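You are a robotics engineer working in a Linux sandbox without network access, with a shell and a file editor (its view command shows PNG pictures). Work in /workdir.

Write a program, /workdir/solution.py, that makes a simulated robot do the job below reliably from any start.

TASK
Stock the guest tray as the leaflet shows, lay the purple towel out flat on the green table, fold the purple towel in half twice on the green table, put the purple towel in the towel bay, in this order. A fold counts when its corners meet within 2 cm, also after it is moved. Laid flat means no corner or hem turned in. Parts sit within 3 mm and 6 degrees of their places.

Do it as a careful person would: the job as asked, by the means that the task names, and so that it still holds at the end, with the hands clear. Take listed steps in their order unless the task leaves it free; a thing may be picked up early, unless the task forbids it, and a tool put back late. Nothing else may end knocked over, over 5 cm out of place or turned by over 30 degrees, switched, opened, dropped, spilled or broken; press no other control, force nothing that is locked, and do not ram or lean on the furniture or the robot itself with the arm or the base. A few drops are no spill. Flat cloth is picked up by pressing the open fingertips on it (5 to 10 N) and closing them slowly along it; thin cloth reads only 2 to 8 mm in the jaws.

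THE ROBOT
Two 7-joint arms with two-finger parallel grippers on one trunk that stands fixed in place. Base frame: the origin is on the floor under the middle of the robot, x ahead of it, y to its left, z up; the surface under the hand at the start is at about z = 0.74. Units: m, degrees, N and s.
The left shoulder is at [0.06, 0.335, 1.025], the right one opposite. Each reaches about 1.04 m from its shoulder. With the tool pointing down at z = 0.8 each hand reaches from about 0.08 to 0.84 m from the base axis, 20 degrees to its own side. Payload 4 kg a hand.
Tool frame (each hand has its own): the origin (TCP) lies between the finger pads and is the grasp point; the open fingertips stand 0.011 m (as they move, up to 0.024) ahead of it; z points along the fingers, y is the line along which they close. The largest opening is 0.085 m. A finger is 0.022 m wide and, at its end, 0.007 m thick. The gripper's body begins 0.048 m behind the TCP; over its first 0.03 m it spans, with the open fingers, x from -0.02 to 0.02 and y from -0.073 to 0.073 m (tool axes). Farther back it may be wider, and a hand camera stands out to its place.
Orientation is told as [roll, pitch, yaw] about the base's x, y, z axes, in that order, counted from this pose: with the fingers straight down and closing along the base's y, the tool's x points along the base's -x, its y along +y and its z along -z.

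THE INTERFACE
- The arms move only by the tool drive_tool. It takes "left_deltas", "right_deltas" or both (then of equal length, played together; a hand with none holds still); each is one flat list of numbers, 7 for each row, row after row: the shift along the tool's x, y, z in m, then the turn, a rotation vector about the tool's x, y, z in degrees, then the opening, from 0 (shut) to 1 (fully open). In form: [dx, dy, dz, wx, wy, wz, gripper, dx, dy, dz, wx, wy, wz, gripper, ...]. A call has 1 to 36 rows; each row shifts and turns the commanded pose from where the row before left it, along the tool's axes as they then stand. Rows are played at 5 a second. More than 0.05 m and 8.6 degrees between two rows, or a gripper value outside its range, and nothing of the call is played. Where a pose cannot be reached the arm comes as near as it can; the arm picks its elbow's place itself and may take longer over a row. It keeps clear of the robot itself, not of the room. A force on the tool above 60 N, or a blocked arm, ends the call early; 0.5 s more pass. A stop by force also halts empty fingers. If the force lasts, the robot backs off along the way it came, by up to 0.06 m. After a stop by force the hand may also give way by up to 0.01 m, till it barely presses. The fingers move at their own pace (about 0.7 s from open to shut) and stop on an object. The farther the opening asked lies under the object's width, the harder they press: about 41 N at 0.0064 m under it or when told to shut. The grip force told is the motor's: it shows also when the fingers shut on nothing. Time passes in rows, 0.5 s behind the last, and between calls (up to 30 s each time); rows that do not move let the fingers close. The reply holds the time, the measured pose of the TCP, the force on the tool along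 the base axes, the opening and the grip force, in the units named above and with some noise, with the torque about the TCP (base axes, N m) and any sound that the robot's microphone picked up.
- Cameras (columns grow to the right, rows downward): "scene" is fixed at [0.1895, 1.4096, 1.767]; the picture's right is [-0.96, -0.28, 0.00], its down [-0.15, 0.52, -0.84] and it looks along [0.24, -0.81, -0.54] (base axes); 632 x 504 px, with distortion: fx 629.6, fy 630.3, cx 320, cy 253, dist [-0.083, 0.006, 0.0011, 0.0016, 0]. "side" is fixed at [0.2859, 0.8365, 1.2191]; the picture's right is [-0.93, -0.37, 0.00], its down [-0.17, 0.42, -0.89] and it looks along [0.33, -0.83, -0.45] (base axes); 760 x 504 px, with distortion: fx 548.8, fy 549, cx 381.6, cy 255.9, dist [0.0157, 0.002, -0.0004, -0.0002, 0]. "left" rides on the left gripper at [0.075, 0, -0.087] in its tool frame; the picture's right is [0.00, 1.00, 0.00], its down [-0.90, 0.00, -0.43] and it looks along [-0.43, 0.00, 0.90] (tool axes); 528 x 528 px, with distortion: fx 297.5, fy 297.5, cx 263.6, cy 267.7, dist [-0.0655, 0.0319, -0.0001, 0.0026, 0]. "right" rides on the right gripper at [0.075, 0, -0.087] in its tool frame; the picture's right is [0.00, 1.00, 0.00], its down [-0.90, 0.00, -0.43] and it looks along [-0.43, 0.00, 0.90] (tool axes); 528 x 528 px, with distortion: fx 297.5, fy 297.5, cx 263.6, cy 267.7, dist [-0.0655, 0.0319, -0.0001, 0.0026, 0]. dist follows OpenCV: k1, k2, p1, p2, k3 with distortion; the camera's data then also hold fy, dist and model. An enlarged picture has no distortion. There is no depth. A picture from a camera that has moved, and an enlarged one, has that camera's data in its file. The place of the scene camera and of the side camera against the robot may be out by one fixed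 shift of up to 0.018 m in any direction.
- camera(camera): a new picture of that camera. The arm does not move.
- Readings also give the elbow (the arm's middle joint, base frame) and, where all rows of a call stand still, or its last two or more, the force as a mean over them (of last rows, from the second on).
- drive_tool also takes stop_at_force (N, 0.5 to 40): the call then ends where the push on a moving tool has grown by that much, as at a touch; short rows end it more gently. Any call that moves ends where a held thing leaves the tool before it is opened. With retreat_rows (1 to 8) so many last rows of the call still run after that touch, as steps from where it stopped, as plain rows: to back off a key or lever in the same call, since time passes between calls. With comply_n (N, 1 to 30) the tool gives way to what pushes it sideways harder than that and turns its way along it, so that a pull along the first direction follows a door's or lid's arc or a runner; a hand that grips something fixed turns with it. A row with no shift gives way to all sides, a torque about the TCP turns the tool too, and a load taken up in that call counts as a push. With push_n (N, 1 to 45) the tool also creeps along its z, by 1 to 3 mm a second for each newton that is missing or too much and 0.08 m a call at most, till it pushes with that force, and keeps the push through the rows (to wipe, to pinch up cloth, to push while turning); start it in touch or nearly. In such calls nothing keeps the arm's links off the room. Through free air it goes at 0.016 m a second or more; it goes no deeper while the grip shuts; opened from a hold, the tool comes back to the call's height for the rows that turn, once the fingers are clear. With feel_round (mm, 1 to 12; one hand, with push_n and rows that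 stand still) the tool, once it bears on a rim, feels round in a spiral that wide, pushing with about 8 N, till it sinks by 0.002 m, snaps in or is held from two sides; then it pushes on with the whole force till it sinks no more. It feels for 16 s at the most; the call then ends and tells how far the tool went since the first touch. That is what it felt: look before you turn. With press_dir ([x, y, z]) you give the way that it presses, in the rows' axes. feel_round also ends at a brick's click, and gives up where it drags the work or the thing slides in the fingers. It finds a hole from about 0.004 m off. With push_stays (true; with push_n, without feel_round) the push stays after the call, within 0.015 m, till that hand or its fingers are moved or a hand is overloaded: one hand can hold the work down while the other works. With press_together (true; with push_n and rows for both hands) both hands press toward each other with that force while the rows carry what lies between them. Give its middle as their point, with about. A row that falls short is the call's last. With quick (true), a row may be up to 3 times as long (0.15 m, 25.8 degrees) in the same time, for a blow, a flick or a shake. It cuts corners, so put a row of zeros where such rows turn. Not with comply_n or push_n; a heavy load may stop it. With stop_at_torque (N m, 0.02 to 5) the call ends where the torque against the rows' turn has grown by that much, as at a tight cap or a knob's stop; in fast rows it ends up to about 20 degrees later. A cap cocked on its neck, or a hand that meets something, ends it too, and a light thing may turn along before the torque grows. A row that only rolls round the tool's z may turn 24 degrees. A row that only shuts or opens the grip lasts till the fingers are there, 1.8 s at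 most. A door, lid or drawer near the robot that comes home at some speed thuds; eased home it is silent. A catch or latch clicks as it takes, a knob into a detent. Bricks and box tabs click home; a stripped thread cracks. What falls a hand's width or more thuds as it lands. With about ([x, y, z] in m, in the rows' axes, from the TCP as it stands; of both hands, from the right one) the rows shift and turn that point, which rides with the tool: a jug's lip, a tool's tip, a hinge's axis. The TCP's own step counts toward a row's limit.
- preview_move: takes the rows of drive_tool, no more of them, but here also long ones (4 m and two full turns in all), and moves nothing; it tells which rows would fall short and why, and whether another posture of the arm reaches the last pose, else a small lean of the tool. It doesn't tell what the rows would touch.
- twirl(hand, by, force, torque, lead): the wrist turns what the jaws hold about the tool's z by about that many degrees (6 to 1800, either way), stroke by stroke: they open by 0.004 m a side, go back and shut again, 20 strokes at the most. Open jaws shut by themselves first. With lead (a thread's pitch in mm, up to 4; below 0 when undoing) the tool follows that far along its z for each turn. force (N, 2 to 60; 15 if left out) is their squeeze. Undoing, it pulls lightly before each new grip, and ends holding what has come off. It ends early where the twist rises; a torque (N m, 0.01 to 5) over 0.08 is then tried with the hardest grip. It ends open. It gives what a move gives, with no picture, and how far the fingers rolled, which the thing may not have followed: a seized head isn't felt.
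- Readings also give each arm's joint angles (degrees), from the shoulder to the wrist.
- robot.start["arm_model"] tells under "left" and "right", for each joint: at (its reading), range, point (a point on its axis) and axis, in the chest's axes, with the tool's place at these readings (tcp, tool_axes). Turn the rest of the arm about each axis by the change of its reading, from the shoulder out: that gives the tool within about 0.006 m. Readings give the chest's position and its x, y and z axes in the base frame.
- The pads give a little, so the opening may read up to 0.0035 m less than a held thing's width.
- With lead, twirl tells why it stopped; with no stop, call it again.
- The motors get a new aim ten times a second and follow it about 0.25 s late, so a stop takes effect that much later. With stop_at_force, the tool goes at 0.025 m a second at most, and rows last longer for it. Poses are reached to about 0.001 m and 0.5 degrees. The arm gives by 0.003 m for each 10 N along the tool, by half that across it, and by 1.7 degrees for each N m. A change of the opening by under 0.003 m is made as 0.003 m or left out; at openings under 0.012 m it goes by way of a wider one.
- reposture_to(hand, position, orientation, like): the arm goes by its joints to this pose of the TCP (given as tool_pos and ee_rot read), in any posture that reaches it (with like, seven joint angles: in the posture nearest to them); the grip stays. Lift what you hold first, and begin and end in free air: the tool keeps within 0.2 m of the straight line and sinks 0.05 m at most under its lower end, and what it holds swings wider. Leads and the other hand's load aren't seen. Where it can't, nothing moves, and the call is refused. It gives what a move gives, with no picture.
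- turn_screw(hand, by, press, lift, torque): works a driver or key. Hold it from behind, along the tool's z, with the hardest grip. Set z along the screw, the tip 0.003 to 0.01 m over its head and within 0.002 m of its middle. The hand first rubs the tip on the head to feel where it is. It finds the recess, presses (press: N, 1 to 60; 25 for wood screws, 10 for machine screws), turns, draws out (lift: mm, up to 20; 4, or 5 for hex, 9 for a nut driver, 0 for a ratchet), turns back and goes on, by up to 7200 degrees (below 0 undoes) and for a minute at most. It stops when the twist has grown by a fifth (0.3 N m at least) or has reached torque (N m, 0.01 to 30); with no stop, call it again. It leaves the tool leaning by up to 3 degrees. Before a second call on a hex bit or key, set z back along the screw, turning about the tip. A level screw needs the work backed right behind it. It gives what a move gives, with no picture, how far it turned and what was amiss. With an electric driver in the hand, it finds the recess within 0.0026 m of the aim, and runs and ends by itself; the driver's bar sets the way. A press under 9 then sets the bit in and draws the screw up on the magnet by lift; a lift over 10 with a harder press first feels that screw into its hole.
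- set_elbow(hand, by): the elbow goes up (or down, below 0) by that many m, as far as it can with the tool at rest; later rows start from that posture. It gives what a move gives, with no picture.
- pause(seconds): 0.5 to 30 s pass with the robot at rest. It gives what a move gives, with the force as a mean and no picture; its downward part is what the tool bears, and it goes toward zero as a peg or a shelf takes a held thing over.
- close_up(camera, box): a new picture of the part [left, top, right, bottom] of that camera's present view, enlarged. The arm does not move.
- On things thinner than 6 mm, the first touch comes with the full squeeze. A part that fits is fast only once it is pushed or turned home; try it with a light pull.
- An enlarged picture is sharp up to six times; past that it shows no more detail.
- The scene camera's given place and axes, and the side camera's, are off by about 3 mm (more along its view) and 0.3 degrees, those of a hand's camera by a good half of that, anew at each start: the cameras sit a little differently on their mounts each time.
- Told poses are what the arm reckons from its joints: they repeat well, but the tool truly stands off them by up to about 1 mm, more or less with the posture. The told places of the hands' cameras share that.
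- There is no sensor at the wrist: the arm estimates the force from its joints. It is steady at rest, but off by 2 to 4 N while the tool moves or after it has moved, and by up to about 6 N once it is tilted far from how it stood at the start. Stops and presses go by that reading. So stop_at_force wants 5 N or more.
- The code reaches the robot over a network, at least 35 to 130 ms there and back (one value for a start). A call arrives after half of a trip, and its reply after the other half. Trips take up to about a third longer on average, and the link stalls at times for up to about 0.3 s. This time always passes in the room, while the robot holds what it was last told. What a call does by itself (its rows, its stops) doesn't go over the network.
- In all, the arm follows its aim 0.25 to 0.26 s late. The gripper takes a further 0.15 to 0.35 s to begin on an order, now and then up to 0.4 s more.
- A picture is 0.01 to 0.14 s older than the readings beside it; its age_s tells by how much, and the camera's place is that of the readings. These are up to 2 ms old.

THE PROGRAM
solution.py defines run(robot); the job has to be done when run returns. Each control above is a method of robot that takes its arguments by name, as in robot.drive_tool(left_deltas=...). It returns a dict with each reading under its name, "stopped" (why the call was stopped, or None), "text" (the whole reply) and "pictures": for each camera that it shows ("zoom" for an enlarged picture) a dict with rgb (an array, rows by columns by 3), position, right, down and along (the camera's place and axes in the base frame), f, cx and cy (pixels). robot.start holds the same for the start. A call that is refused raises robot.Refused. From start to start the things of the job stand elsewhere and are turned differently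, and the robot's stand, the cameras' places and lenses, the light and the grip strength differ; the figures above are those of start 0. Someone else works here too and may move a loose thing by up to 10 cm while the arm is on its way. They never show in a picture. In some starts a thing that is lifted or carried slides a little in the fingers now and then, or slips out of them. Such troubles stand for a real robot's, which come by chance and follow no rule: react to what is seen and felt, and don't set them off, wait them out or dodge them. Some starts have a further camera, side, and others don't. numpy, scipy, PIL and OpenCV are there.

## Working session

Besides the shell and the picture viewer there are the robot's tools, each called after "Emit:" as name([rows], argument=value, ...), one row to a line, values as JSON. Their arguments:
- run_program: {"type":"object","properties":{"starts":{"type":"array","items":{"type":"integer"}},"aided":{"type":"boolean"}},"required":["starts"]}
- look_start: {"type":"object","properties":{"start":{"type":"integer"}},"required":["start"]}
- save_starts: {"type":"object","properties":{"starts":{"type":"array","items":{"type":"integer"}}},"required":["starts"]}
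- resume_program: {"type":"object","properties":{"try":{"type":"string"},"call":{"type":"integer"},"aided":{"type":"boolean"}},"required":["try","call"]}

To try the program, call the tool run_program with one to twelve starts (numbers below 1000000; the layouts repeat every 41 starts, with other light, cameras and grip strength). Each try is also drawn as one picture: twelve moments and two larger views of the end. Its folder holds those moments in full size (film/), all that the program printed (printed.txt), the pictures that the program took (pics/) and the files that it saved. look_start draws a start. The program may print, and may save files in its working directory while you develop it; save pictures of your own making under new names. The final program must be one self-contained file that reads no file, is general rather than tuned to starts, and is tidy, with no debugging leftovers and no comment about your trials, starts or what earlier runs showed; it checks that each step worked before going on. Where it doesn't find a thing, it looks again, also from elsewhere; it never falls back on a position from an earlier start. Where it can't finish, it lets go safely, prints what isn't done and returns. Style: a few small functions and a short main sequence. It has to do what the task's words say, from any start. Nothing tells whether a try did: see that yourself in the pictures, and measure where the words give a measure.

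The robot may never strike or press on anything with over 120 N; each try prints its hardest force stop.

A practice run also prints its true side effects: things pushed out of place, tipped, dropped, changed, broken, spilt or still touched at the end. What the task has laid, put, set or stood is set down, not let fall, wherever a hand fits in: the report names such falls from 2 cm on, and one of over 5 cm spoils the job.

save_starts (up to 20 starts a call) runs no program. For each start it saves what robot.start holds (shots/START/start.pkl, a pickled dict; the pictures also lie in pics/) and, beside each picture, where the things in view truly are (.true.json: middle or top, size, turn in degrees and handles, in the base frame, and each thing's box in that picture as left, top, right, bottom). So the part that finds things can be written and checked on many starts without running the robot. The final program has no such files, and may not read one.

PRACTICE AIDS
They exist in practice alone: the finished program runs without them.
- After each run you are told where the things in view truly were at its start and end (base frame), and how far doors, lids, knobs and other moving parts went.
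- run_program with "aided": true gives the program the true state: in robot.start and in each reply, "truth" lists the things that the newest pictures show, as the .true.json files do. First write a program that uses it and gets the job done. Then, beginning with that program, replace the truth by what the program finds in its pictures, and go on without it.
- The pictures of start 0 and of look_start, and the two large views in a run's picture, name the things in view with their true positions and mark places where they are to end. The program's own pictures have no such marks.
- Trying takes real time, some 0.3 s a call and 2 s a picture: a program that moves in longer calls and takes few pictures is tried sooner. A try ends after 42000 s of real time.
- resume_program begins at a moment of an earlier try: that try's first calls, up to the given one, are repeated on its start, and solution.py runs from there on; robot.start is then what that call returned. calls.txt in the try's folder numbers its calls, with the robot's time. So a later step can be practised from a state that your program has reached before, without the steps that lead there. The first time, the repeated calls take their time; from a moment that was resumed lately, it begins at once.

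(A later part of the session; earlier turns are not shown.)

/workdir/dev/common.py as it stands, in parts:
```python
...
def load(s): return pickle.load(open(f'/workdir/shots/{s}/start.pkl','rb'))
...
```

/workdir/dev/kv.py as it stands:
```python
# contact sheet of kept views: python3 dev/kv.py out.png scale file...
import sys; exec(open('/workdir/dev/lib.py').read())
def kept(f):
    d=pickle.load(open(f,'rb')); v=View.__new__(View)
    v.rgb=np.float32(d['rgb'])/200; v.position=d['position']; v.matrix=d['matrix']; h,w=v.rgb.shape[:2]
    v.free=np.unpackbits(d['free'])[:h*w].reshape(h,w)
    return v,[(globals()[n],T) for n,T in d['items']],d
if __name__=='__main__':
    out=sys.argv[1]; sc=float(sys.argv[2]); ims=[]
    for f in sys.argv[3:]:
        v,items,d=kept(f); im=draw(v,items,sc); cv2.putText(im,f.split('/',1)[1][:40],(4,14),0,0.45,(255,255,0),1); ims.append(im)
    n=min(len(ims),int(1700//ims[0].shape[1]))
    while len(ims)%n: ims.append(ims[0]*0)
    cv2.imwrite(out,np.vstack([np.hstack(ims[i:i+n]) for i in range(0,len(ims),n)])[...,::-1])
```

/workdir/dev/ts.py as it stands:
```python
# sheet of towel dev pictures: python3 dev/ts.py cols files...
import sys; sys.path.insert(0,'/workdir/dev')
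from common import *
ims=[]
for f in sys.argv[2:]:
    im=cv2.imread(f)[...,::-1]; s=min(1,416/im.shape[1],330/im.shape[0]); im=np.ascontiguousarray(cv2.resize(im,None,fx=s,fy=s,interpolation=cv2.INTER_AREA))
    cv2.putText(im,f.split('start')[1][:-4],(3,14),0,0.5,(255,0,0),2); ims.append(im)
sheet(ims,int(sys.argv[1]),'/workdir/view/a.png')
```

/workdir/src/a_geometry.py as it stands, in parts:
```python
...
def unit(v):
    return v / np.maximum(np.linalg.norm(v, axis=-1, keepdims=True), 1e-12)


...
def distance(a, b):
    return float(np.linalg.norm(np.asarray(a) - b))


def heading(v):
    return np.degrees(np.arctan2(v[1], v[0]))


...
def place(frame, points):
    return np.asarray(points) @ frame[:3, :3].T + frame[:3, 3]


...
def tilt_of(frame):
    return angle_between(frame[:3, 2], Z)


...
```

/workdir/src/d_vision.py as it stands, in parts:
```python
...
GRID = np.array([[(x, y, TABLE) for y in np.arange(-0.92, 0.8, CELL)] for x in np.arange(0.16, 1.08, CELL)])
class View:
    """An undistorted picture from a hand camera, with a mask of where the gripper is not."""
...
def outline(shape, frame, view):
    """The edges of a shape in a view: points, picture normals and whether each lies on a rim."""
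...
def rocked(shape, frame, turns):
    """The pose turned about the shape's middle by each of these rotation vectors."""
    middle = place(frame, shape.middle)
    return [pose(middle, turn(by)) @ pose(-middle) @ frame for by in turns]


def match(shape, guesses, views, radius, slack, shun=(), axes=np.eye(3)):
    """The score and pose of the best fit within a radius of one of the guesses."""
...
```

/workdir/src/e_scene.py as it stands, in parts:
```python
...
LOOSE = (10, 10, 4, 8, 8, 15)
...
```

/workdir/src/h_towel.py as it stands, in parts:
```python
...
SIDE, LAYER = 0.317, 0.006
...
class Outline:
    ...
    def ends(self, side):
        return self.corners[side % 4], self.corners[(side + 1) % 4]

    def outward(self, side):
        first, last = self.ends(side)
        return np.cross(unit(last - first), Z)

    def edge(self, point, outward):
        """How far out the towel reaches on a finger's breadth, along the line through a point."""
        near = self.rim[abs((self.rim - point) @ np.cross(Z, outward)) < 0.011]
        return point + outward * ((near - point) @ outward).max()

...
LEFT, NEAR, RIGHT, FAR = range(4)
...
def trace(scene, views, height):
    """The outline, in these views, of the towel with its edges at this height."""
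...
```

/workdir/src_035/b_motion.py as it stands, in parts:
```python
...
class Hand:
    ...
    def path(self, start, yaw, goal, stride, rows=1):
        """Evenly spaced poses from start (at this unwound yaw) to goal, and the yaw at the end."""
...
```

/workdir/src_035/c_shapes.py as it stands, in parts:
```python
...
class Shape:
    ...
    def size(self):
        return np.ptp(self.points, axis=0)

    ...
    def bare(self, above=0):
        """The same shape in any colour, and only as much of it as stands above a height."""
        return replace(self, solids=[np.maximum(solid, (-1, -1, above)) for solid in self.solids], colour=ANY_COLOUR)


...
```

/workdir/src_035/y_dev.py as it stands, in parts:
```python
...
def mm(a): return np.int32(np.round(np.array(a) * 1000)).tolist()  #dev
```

View /workdir/view/a.png

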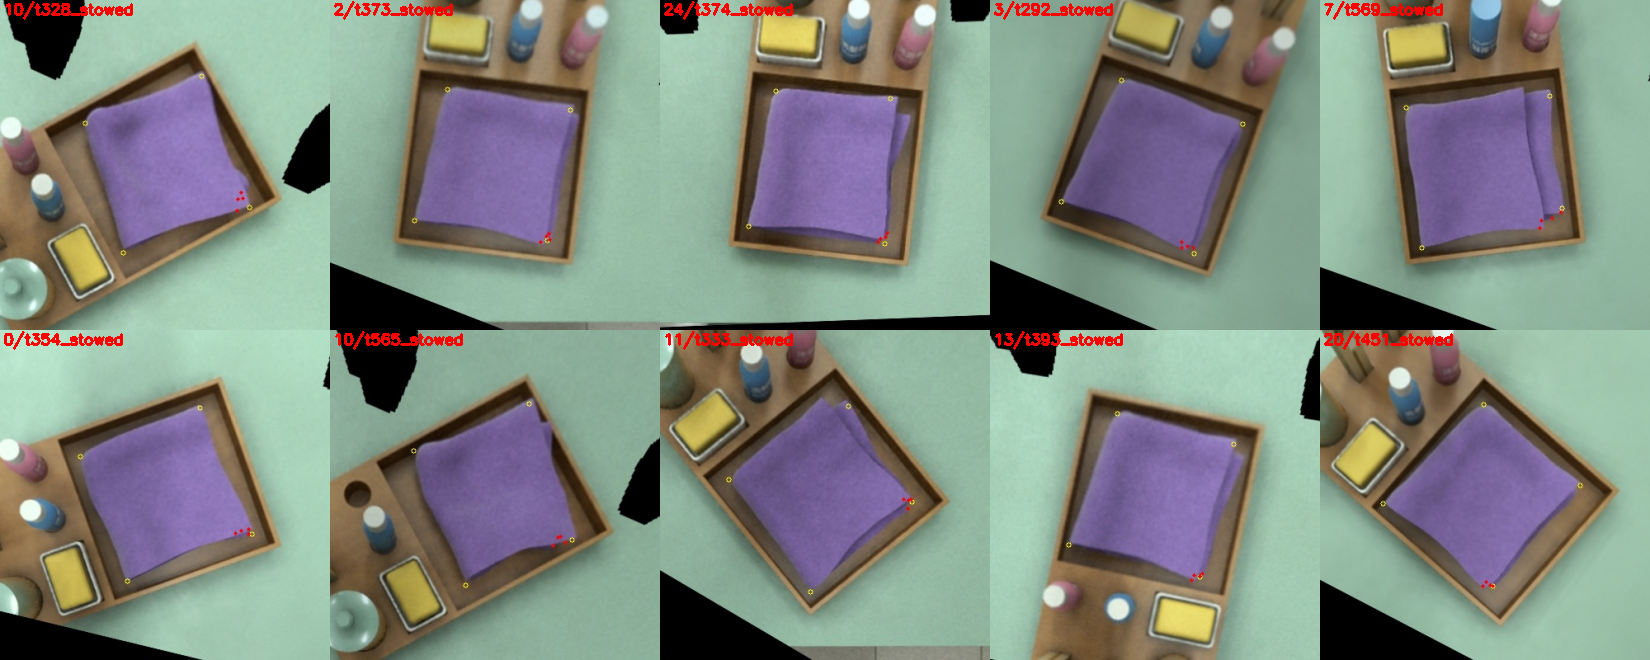

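```bash
cd /workdir && cat > dev/t31.py <<'E'
import sys; sys.path.insert(0,'dev')
from lib import *
from kv import kept
d=load(0); print(d['arm_model']['right']['range'])
for f in sorted(glob.glob('runs/03[56]_start*/v*_close.pkl')):
    if 'box' in f or 'soap_' in f or '035_start24' in f or '035_start15' in f: continue
    v,items,d=kept(f); shape,F=items[0]; b=shape.bare()
    ts=[t for t in d['truth'] or [] if 'centre' in t and 'size' in t and abs(t['size'][0]-shape.size[0])<0.0016 and abs(t['size'][2]-shape.size[2])<0.002]
    m=place(F,shape.middle)
    if not ts: continue
    t=min(ts,key=lambda t:distance(m,t['centre']))
    odd=t['tilt']>20 or tilt_of(F)>20
    if not odd and hash(f)%5: continue
    G=rocked(shape,F,[180*F[:3,1]])[0]
    a=match(b,[F],[v],0.012,LOOSE); c=match(b,[G],[v],0.012,LOOSE)
    rim=lambda T: int(outline(b,T,v)[2].any())
    print(f[5:-10].ljust(32),'true tilt',t['tilt'],'yaw',t['yaw'],'| fit %.2f tilt %.0f axis %.0f rim %d err %.0f| flip %.2f tilt %.0f rim %d'%(a[0],tilt_of(a[1]),heading(a[1][:3,2]),rim(a[1]),1000*distance(place(a[1],shape.middle),t['centre']),c[0],tilt_of(c[1]),rim(c[1])))
E
PYTHONHASHSEED=1 python3 dev/t31.py
```

```text
[[-175.0, 175.0], [-126.0, 126.0], [-175.0, 175.0], [2.0, 145.0], [-175.0, 175.0], [-117.0, 117.0], [-175.0, 175.0]]
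035_start0/v014_cup              true tilt 0 yaw -92.0 | fit 0.79 tilt 3 axis -173 rim 1 err 3| flip 0.70 tilt 175 rim 0
035_start0/v025_cup              true tilt 0 yaw -99.0 | fit 0.76 tilt 1 axis -58 rim 1 err 3| flip 0.69 tilt 175 rim 0
035_start0/v054_lid              true tilt 0 yaw -3.0 | fit 0.79 tilt 1 axis 111 rim 0 err 2| flip 0.59 tilt 170 rim 0
035_start0/v206_shampoo          true tilt 0 yaw -96.0 | fit 0.87 tilt 0 axis 52 rim 0 err 1| flip 0.67 tilt 179 rim 0
035_start0/v213_shampoo          true tilt 0 yaw -96.0 | fit 0.86 tilt 0 axis 2 rim 0 err 1| flip 0.61 tilt 178 rim 0
035_start0/v232_bodywash         true tilt 0 yaw -92.0 | fit 0.90 tilt 0 axis -159 rim 0 err 1| flip 0.71 tilt 178 rim 0
035_start0/v249_bodywash         true tilt 0 yaw -90.0 | fit 0.87 tilt 0 axis 2 rim 0 err 1| flip 0.69 tilt 178 rim 0
035_start0/v276_bodywash         true tilt 0 yaw 30.0 | fit 0.89 tilt 0 axis 79 rim 0 err 1| flip 0.70 tilt 177 rim 0
035_start10/v025_cup             true tilt 0 yaw 68.0 | fit 0.71 tilt 3 axis -2 rim 1 err 2| flip 0.66 tilt 175 rim 0
035_start10/v248_shampoo         true tilt 86 yaw -160.0 | fit 0.91 tilt 87 axis -89 rim 0 err 1| flip 0.69 tilt 90 rim 0
035_start10/v266_shampoo         true tilt 90 yaw 180.0 | fit 0.88 tilt 90 axis -90 rim 0 err 1| flip 0.66 tilt 83 rim 0
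035_start10/v295_shampoo         true tilt 90 yaw 128.0 | fit 0.81 tilt 90 axis 38 rim 0 err 3| flip 0.70 tilt 91 rim 0
035_start10/v330_bodywash        true tilt 0 yaw -88.0 | fit 0.87 tilt 0 axis -124 rim 0 err 2| flip 0.66 tilt 178 rim 0
035_start11/v044_lid             true tilt 0 yaw -91.0 | fit 0.84 tilt 2 axis 148 rim 0 err 2| flip 0.64 tilt 166 rim 0
035_start11/v148_soapdish        true tilt 0 yaw -105.0 | fit 0.91 tilt 0 axis 174 rim 1 err 1| flip 0.92 tilt 176 rim 0
035_start11/v195_shampoo         true tilt 90 yaw -89.0 | fit 0.92 tilt 89 axis -179 rim 0 err 1| flip 0.59 tilt 74 rim 0
035_start11/v207_shampoo         true tilt 90 yaw -90.0 | fit 0.94 tilt 89 axis -180 rim 0 err 1| flip 0.65 tilt 81 rim 0
035_start11/v240_bodywash        true tilt 0 yaw -91.0 | fit 0.91 tilt 0 axis 134 rim 0 err 2| flip 0.73 tilt 178 rim 0
035_start11/v253_bodywash        true tilt 0 yaw -90.0 | fit 0.86 tilt 0 axis -31 rim 0 err 1| flip 0.68 tilt 177 rim 0
035_start13/v025_cup             true tilt 0 yaw 176.0 | fit 0.66 tilt 0 axis -161 rim 1 err 2| flip 0.60 tilt 174 rim 0
035_start13/v054_lid             true tilt 0 yaw -90.0 | fit 0.75 tilt 2 axis -157 rim 0 err 1| flip 0.55 tilt 171 rim 0
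035_start13/v250_bodywash        true tilt 0 yaw -93.0 | fit 0.91 tilt 0 axis -178 rim 0 err 1| flip 0.74 tilt 178 rim 0
035_start13/v326_bodywash        true tilt 0 yaw 75.0 | fit 0.87 tilt 0 axis -162 rim 0 err 1| flip 0.72 tilt 178 rim 0
035_start20/v014_cup             true tilt 0 yaw -94.0 | fit 0.77 tilt 1 axis 17 rim 1 err 0| flip 0.69 tilt 174 rim 0
036_start15/v025_cup             true tilt 0 yaw -87.0 | fit 0.75 tilt 1 axis -11 rim 1 err 1| flip 0.67 tilt 175 rim 0
036_start15/v054_lid             true tilt 0 yaw -95.0 | fit 0.76 tilt 2 axis 142 rim 0 err 1| flip 0.59 tilt 170 rim 0
036_start15/v250_bodywash        true tilt 0 yaw -90.0 | fit 0.89 tilt 0 axis 143 rim 0 err 1| flip 0.71 tilt 178 rim 0
036_start2/v166_soapdish         true tilt 0 yaw -93.0 | fit 0.95 tilt 1 axis -42 rim 1 err 2| flip 0.96 tilt 178 rim 0
036_start2/v229_shampoo          true tilt 0 yaw -93.0 | fit 0.83 tilt 0 axis 53 rim 0 err 1| flip 0.65 tilt 178 rim 0
036_start2/v253_bodywash         true tilt 0 yaw -93.0 | fit 0.90 tilt 0 axis -83 rim 0 err 2| flip 0.72 tilt 178 rim 0
036_start2/v255_bodywash         true tilt 0 yaw -93.0 | fit 0.85 tilt 0 axis 28 rim 0 err 1| flip 0.69 tilt 178 rim 0
036_start24/v178_soapdish        true tilt 7 yaw 130.0 | fit 0.92 tilt 6 axis -175 rim 1 err 1| flip 0.93 tilt 172 rim 0
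036_start24/v236_shampoo         true tilt 0 yaw -88.0 | fit 0.93 tilt 0 axis -25 rim 0 err 0| flip 0.71 tilt 179 rim 0
036_start24/v298_bodywash        true tilt 0 yaw 15.0 | fit 0.89 tilt 0 axis -103 rim 0 err 1| flip 0.73 tilt 177 rim 0
036_start24/v300_bodywash        true tilt 0 yaw 15.0 | fit 0.89 tilt 0 axis -108 rim 0 err 1| flip 0.72 tilt 178 rim 0
036_start27/v032_cup             true tilt 91 yaw 64.0 | fit 0.80 tilt 92 axis 153 rim 0 err 2| flip 0.68 tilt 88 rim 1
036_start27/v046_cup             true tilt 91 yaw 64.0 | fit 0.79 tilt 92 axis 153 rim 0 err 1| flip 0.63 tilt 88 rim 1
036_start27/v059_cup             true tilt 90 yaw 30.0 | fit 0.74 tilt 90 axis 120 rim 1 err 1| flip 0.67 tilt 94 rim 0
036_start3/v025_cup              true tilt 0 yaw -84.0 | fit 0.73 tilt 0 axis 116 rim 1 err 1| flip 0.61 tilt 175 rim 0
036_start3/v143_soapdish         true tilt 0 yaw 0.0 | fit 0.92 tilt 0 axis 58 rim 1 err 2| flip 0.93 tilt 177 rim 0
036_start3/v212_bodywash         true tilt 0 yaw -90.0 | fit 0.86 tilt 0 axis 60 rim 0 err 1| flip 0.71 tilt 178 rim 0
036_start7/v211_soapdish         true tilt 0 yaw 165.0 | fit 0.85 tilt 0 axis 105 rim 1 err 1| flip 0.86 tilt 169 rim 0
036_start7/v364_shampoo          true tilt 0 yaw -91.0 | fit 0.88 tilt 0 axis -163 rim 0 err 1| flip 0.70 tilt 178 rim 0
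036_start7/v400_shampoo          true tilt 0 yaw -83.0 | fit 0.67 tilt 179 axis -104 rim 0 err 29| flip 0.58 tilt 0 rim 0
036_start7/v411_shampoo          true tilt 90 yaw 1.0 | fit 0.67 tilt 84 axis -89 rim 0 err 14| flip 0.91 tilt 89 rim 0
036_start7/v438_shampoo          true tilt 180 yaw 43.0 | fit 0.62 tilt 4 axis -146 rim 0 err 10| flip 0.90 tilt 180 rim 0
036_start7/v440_shampoo          true tilt 180 yaw 43.0 | fit 0.58 tilt 1 axis 18 rim 0 err 4| flip 0.94 tilt 179 rim 0
036_start7/v443_shampoo          true tilt 180 yaw 43.0 | fit 0.62 tilt 3 axis 166 rim 0 err 7| flip 0.90 tilt 179 rim 0
036_start7/v445_shampoo          true tilt 180 yaw 43.0 | fit 0.61 tilt 4 axis -29 rim 0 err 8| flip 0.90 tilt 173 rim 0
036_start7/v447_shampoo          true tilt 180 yaw 43.0 | fit 0.54 tilt 0 axis 147 rim 0 err 4| flip 0.93 tilt 180 rim 0
036_start7/v489_bodywash         true tilt 90 yaw 59.0 | fit 0.91 tilt 90 axis -31 rim 0 err 1| flip 0.69 tilt 81 rim 0
```

```bash
cd /workdir && for r in 023 024 025 026 027 028 029 030 031 032 033 034; do python3 dev/fl.py $r 2>/dev/null | grep "f1 w" | sed "s/^/$r/" | cut -c1-170; done | head -70; echo; grep -h "TOWEL pinched" runs/03[3-6]_start*/log.txt | grep -o "('left', [0-9.]*.*('right', [0-9.]*" | sed "s/('left', \([0-9.]*\),.*float64(\([0-9.]*\)).*('right', \([0-9.]*\)/\1 \3 \2/" | tr '\n' ';'
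```

```text
023 f1 w ['0.0044', '0.0044'] B,C onward: pinch [-1,0] turn [-5,0] rel [-4,-1] | A-B0,D-C0 held [[-56,6],[-53,7]] end [[-3,-1],[16,7]]
023 f1 w ['0.0044', '0.0048'] B,C onward: pinch [-4,1] turn [-2,1] rel [-1,2] | A-B0,D-C0 held [[-59,4],[-53,13]] end [[19,9],[-4,12]]
023 f1 w ['0.0092', '0.0073'] B,C onward: pinch [0,-2] turn [-8,-2] rel [-4,19] | A-B0,D-C0 held [[-56,3],[-51,6]] end [[6,2],[16,4]]
023 f1 w ['0.0044', '0.008'] B,C onward: pinch [-2,-3] turn [-4,-3] rel [-3,4] | A-B0,D-C0 held [[-57,5],[-50,10]] end [[-1,-1],[8,5]]
023 f1 w ['0.0044', '0.004'] B,C onward: pinch [-2,0] turn [-3,-1] rel [-5,4] | A-B0,D-C0 held [[-56,6],[-52,12]] end [[-5,-2],[0,7]]
023 f1 w ['0.0068', '0.0068'] B,C onward: pinch [0,0] turn [-5,-1] rel [-4,1] | A-B0,D-C0 held [[-56,4],[-47,10]] end [[0,3],[-4,9]]
033 f1 w ['0.0044', '0.01'] B,C onward: pinch [-7,0] turn [-7,2] rel [-6,5] | A-B0,D-C0 held [[-57,12],[-55,15]] end [[-5,9],[1,13]]
033 f1 w ['0.008', '0.0084'] B,C onward: pinch [0,-2] turn [0,0] rel [7,7] | A-B0,D-C0 held [[-57,2],[-50,9]] end [[-3,1],[0,6]]
033 f1 w ['0.0081', '0.0059'] B,C onward: pinch [-6,0] turn [-6,2] rel [3,5] | A-B0,D-C0 held [[-59,11],[-52,13]] end [[4,15],[-5,8]]
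033 f1 w ['0.0045', '0.0085'] B,C onward: pinch [1,-1] turn [4,0] rel [30,4] | A-B0,D-C0 held [[-56,14],[-53,13]] end [[32,16],[-7,12]]
033 f1 w ['0.0076', '0.008'] B,C onward: pinch [-4,-1] turn [-3,2] rel [-2,6] | A-B0,D-C0 held [[-56,9],[-51,14]] end [[-2,8],[-1,12]]
033 f1 w ['0.0064', '0.0044'] B,C onward: pinch [-6,0] turn [-4,2] rel [-3,8] | A-B0,D-C0 held [[-56,7],[-51,15]] end [[-6,5],[-7,15]]
033 f1 w ['0.006', '0.004'] B,C onward: pinch [-5,0] turn [-5,3] rel [-4,4] | A-B0,D-C0 held [[-59,9],[-49,13]] end [[-4,8],[-7,9]]
034 f1 w ['0.0044', '0.0044'] B,C onward: pinch [0,-1] turn [2,-1] rel [2,0] | A-B0,D-C0 held [[-49,11],[-45,6]] end [[-10,5],[0,7]]
034 f1 w ['0.0055', '0.0051'] B,C onward: pinch [-2,0] turn [-2,0] rel [-2,2] | A-B0,D-C0 held [[-50,15],[-43,5]] end [[-4,9],[0,2]]
034 f1 w ['0.0048', '0.0044'] B,C onward: pinch [-2,-2] turn [-2,-1] rel [-2,0] | A-B0,D-C0 held [[-52,16],[-45,9]] end [[-6,6],[-3,8]]
034 f1 w ['0.0053', '0.0045'] B,C onward: pinch [0,0] turn [-1,2] rel [-1,2] | A-B0,D-C0 held [[-49,17],[-42,3]] end [[-4,12],[-3,4]]
034 f1 w ['0.0055', '0.0053'] B,C onward: pinch [0,0] turn [1,0] rel [0,2] | A-B0,D-C0 held [[-49,13],[-45,10]] end [[-4,8],[-2,8]]
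034 f1 w ['0.0044', '0.0044'] B,C onward: pinch [-1,0] turn [-1,0] rel [-1,2] | A-B0,D-C0 held [[-50,15],[-44,6]] end [[-4,9],[-1,4]]
034 f1 w ['0.0044', '0.0052'] B,C onward: pinch [0,-2] turn [0,-2] rel [-1,0] | A-B0,D-C0 held [[-51,13],[-43,5]] end [[-7,4],[2,3]]

0.0044 0.0068 0.0419;0.0044 0.01 0.0436;0.0029 0.0068 0.0434;0.008 0.0044 0.0461;0.008 0.0084 0.0435;0.0052 0.0048 0.0425;0.0081 0.0059 0.0438;0.0045 0.0067 0.0432;0.0073 0.0073 0.0463;0.0045 0.0085 0.045;0.0039 0.0039 0.0431;0.0076 0.008 0.0427;0.0056 0.004 0.0432;0.0064 0.0044 0.0437;0.0056 0.0064 0.0428;0.006 0.004 0.0444;0.0044 0.0044 0.0446;0.0044 0.0044 0.0439;0.0044 0.0061 0.0432;0.0055 0.0051 0.0435;0.0044 0.0044 0.0434;0.0048 0.0044 0.0456;0.006 0.0065 0.0434;0.0065 0.0073 0.0453;0.0053 0.0045 0.0441;0.006 0.0044 0.0436;0.0055 0.0053 0.0436;0.0044 0.0044 0.0431;0.0044 0.0044 0.0437;0.006 0.0044 0.0435;0.0044 0.0052 0.045;0.0048 0.0044 0.0432;0.0048 0.004 0.0472;0.0044 0.004 0.0442;0.0072 0.0044 0.043;0.0072 0.008 0.0457;0.0068 0.0076 0.0488;0.0061 0.0072 0.0462;0.0068 0.0072 0.0471;0.0061 0.0065 0.0447;0.0048 0.0044 0.0431;0.0052 0.0044 0.0473;0.0044 0.0044 0.0452;0.0044 0.0048 0.0434;0.0048 0.0044 0.0452;0.0065 0.0045 0.0425;0.0073 0.004 0.0456;0.0045 0.004 0.0443;0.0064 0.006 0.0427;0.008 0.0096 0.0428;0.0064 0.0032 0.0435;0.0072 0.0044 0.0435;0.004 0.0044 0.0446;0.0053 0.0065 0.0432;0.0043 0.0055 0.0468;0.0043 0.006 0.0454;0.0059 0.0046 0.0429;0.0073 0.0059 0.0459;0.0049 0.0077 0.048;0.0046 0.0046 0.0467;0.0059 0.0046 0.0467;0.0046 0.0046 0.0447;0.0068 0.0064 0.0434;0.0068 0.006 0.0468;0.0044 0.004 0.0458;0.0047 0.0044 0.0433;0.0068 0.0039 0.0452;0.0044 0.0039 0.0448;0.0053 0.0045 0.0413;0.0067 0.0047 0.0436;
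```

```bash
cd /workdir && ls runs/036_start7/t*.jpg runs/035_start10/t*.jpg runs/036_start15/t*.jpg | tr '\n' ' '; f=""; for d in 036_start7 035_start10 036_start15 036_start3; do f="$f $(ls runs/$d/t*_look.jpg | head -$( [ $d = 036_start15 ] && echo 5 || echo 20) | tail -3)"; done; python3 dev/ts.py 3 $f; grep -A1 "TOWEL" runs/036_start7/log.txt | grep -v "^--" | cut -c1-150 | tail -34 | head -24
```

```text
runs/035_start10/t467_look.jpg runs/035_start10/t478_look.jpg runs/035_start10/t487_look.jpg runs/035_start10/t496_look.jpg runs/035_start10/t505_look.jpg runs/035_start10/t527_look.jpg runs/035_start10/t539_look.jpg runs/035_start10/t554_look.jpg runs/035_start10/t565_stowed.jpg runs/036_start15/t336_look.jpg runs/036_start15/t345_look.jpg runs/036_start15/t354_look.jpg runs/036_start15/t366_look.jpg runs/036_start15/t381_look.jpg runs/036_start15/t406_look.jpg runs/036_start15/t427_look.jpg runs/036_start7/t520_look.jpg runs/036_start7/t531_look.jpg runs/036_start7/t543_look.jpg runs/036_start7/t558_look.jpg runs/036_start7/t569_stowed.jpg [524 943 2780] TOWEL laid 
[524 943 2780]    true [[716, 84, 743], [417, 63, 765], [450, -222, 753], [736, -223, 743]] 0.9 0.782
[525 947 2802] TOWEL let go 
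[525 947 2802]    true [[716, 84, 743], [404, 81, 743], [421, -224, 743], [736, -223, 743]] 0.97 0.751
[531 952 2819] TOWEL look [[717, 84], [405, 81], [420, -226], [738, -223]] [311 306 317 307] 0.0941
[531 952 2819]    true [[716, 84, 743], [404, 81, 743], [421, -224, 743], [736, -223, 743]] 0.97 0.751
[535 960 2867] TOWEL pinched [('left', 0.0067, [2.1, -1.4, 6.4], array([0.6771, 0.0636, 0.7681]), np.float64(0.0436), [15.2, 71.7, -26.3, 37.7, 22.9, 
[535 960 2867]    true [[676, 81, 746], [408, 85, 743], [422, -226, 743], [696, -225, 750]] 0.91 0.766
[536 965 2916] TOWEL turned 
[536 965 2916]    true [[451, 72, 758], [408, 85, 743], [421, -226, 743], [466, -228, 761]] 0.51 0.777
[537 969 2938] TOWEL let go 
[537 969 2938]    true [[421, 69, 766], [409, 86, 743], [420, -226, 743], [428, -229, 763]] 0.52 0.766
[543 972 2953] TOWEL look [[565, 79], [409, 86], [421, -220], [576, -243]] [156 306 156 322] 0.0489
[543 972 2953]    true [[421, 69, 766], [409, 86, 743], [420, -226, 743], [428, -229, 763]] 0.52 0.766
[548 984 3014] TOWEL pinched [('right', 0.0073, [0.5, 2.8, 7.0], array([0.4905, 0.0399, 0.7708]), np.float64(0.0452), [52.5, 56.1, 16.3, 71.1, -6.9, 6
[548 984 3014]    true [[418, 50, 778], [436, 85, 743], [420, -226, 743], [428, -229, 763]] 0.49 0.778
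[549 988 3057] TOWEL turned 
[549 988 3057]    true [[419, -172, 800], [436, -121, 765], [419, -227, 743], [427, -230, 761]] 0.29 0.812
[550 992 3080] TOWEL let go 
[550 992 3080]    true [[419, -211, 756], [413, -207, 763], [418, -227, 743], [424, -231, 754]] 0.29 0.78
[558 1002 3107] TOWEL look [[579, -75], [411, -64], [422, -222], [574, -240]] [168 158 153 165] 0.0262
[558 1002 3107]    true [[419, -211, 756], [413, -207, 763], [418, -227, 743], [424, -231, 754]] 0.29 0.78
[563 1014 3171] TOWEL pinched [('right', 0.0145, [-0.4, -1.0, 6.3], array([ 0.4878, -0.1657,  0.7728]), np.float64(0.075), [-0.5, 42.9, -11.6, 108.6, 
[563 1014 3171]    true [[424, -177, 789], [421, -153, 805], [427, -190, 750], [435, -196, 759]] 0.23 0.805
```

View /workdir/view/a.png

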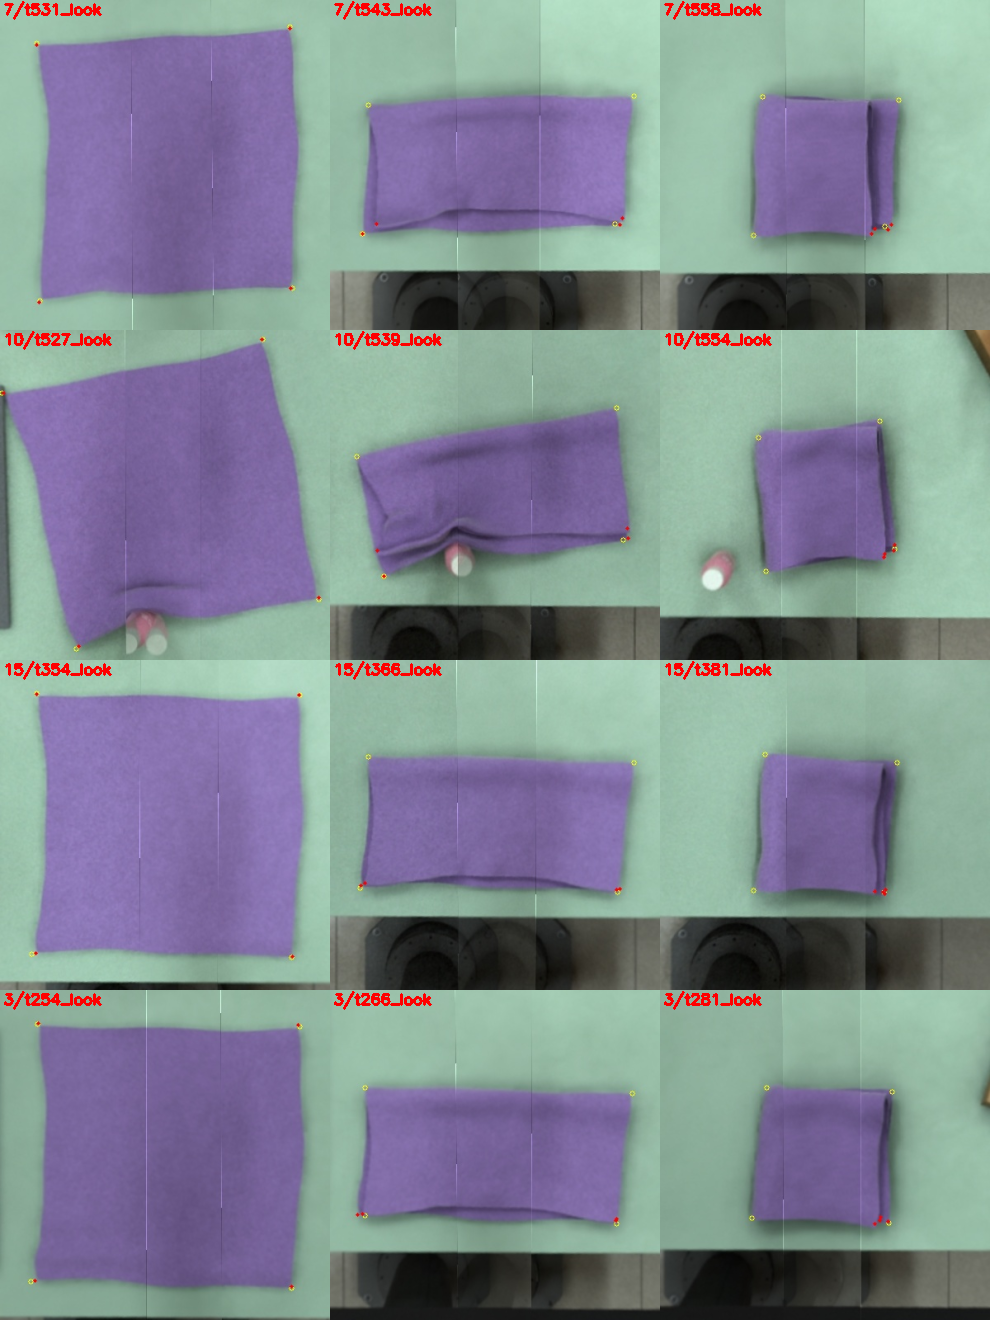

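```bash
cd /workdir && cat > dev/t32.py <<'E'
import sys; sys.path.insert(0,'dev')
from lib import *
def wload(f):
    d=pickle.load(open(f,'rb')); vs=[]
    for rgb,pos,M,free in d['views']:
        v=View.__new__(View); v.rgb=np.float32(rgb)/200; v.position=pos; v.matrix=M; h,w=rgb.shape[:2]; v.free=np.unpackbits(free)[:h*w].reshape(h,w); vs.append(v)
    sc=types.SimpleNamespace(towel=np.linalg.norm(GRID-d['towel'],axis=-1)<0.01)
    return sc,vs,np.array(d['true']) if d['true'] else None
if __name__=='__main__':
  R=[]
  for f in sorted(glob.glob('runs/03[3456]_start*/w*.pkl')):
    sc,vs,T=wload(f)
    if T is None or len(vs)<2: continue
    A,B,C,D=T
    if not(distance(A[:2],B[:2])<0.04 and distance(C[:2],D[:2])<0.04 and distance(B,C)>0.25): continue
    o=trace(sc,vs,2*LAYER); l,r=o.ends(NEAR); out=unit(l-r); far=-o.outward(NEAR)
    e=o.edge(np.mean(o.ends(LEFT),0),out)
    r2=o.edge(r+0.012*far,-out); l2=o.edge(l+0.012*far,out)
    q=lambda v:int(round(v@out*1000))
    R.append([q(r-C),q(r2-C),q(D-C),q(l-B),q(l2-B),q(A-B),q(e-B)]); print(f[5:],R[-1],mm(o.lengths))
  print('r-C r2-C D-C | l-B l2-B A-B edge-B'); print(np.mean(R,0),np.std(R,0))
E
python3 dev/t32.py
```

```text
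033_start0/w037.pkl [-13, -14, -12, -4, -4, -13, -10] [159, 321, 154, 318]
033_start10/w046.pkl [6, -5, -3, 1, 2, -3, -3] [151, 308, 156, 316]
033_start13/w037.pkl [7, -10, -6, -3, -2, -19, -5] [154, 304, 158, 323]
033_start20/w043.pkl [5, -10, -8, -12, 2, -8, -3] [150, 290, 158, 321]
033_start4/w037.pkl [-11, -12, -10, -1, -3, -14, -10] [156, 327, 156, 322]
033_start5/w034.pkl [5, -17, -16, -1, -1, -9, -6] [158, 300, 157, 322]
033_start8/w037.pkl [6, -8, -8, -2, -1, -12, -3] [158, 304, 157, 327]
034_start0/w038.pkl [-7, -7, -5, 0, -2, -5, -9] [156, 316, 158, 313]
034_start10/w038.pkl [-4, -6, -2, -2, -2, -11, -4] [160, 314, 153, 319]
034_start13/w038.pkl [-7, -8, -6, -1, -2, -9, -5] [156, 319, 155, 323]
034_start20/w045.pkl [-2, -4, -2, 0, -1, -13, -5] [158, 317, 156, 324]
034_start4/w038.pkl [-9, -10, -7, 1, -1, -12, -8] [157, 319, 157, 320]
034_start5/w038.pkl [-5, -7, -4, -2, -2, -12, -5] [159, 315, 154, 314]
034_start8/w038.pkl [-1, -4, -2, 1, 1, -8, -3] [156, 313, 160, 320]
035_start0/w328.pkl [-2, -3, -1, -16, -2, -12, -5] [157, 303, 158, 322]
035_start10/w539.pkl [7, -3, -1, 1, 5, 3, 9] [149, 294, 160, 321]
035_start11/w305.pkl [-2, -5, -1, 0, -2, -10, -7] [159, 316, 158, 324]
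035_start13/w367.pkl [-4, -6, -3, 0, -2, -7, -4] [156, 314, 154, 322]
035_start20/w424.pkl [1, -2, 0, 4, 0, -13, -5] [155, 317, 159, 319]
036_start10/w302.pkl [-6, -6, -3, 1, -1, -11, -7] [158, 316, 155, 319]
036_start15/w366.pkl [3, 1, 4, 2, 0, -5, -6] [159, 313, 158, 322]
036_start2/w346.pkl [-1, -2, 0, -12, -1, -11, -6] [158, 306, 155, 322]
036_start24/w348.pkl [-3, -4, -3, -1, -2, -12, -4] [157, 318, 155, 324]
036_start3/w266.pkl [0, -2, 1, -6, 1, -6, -5] [153, 307, 159, 324]
036_start7/w543.pkl [5, -7, -3, 0, -1, -17, -8] [156, 308, 157, 323]
r-C r2-C D-C | l-B l2-B A-B edge-B
[-1.28 -6.44 -4.04 -2.08 -0.84 -9.96 -5.08] [5.6535 4.0207 4.2847 4.6383 1.8478 4.4675 3.5205]
```

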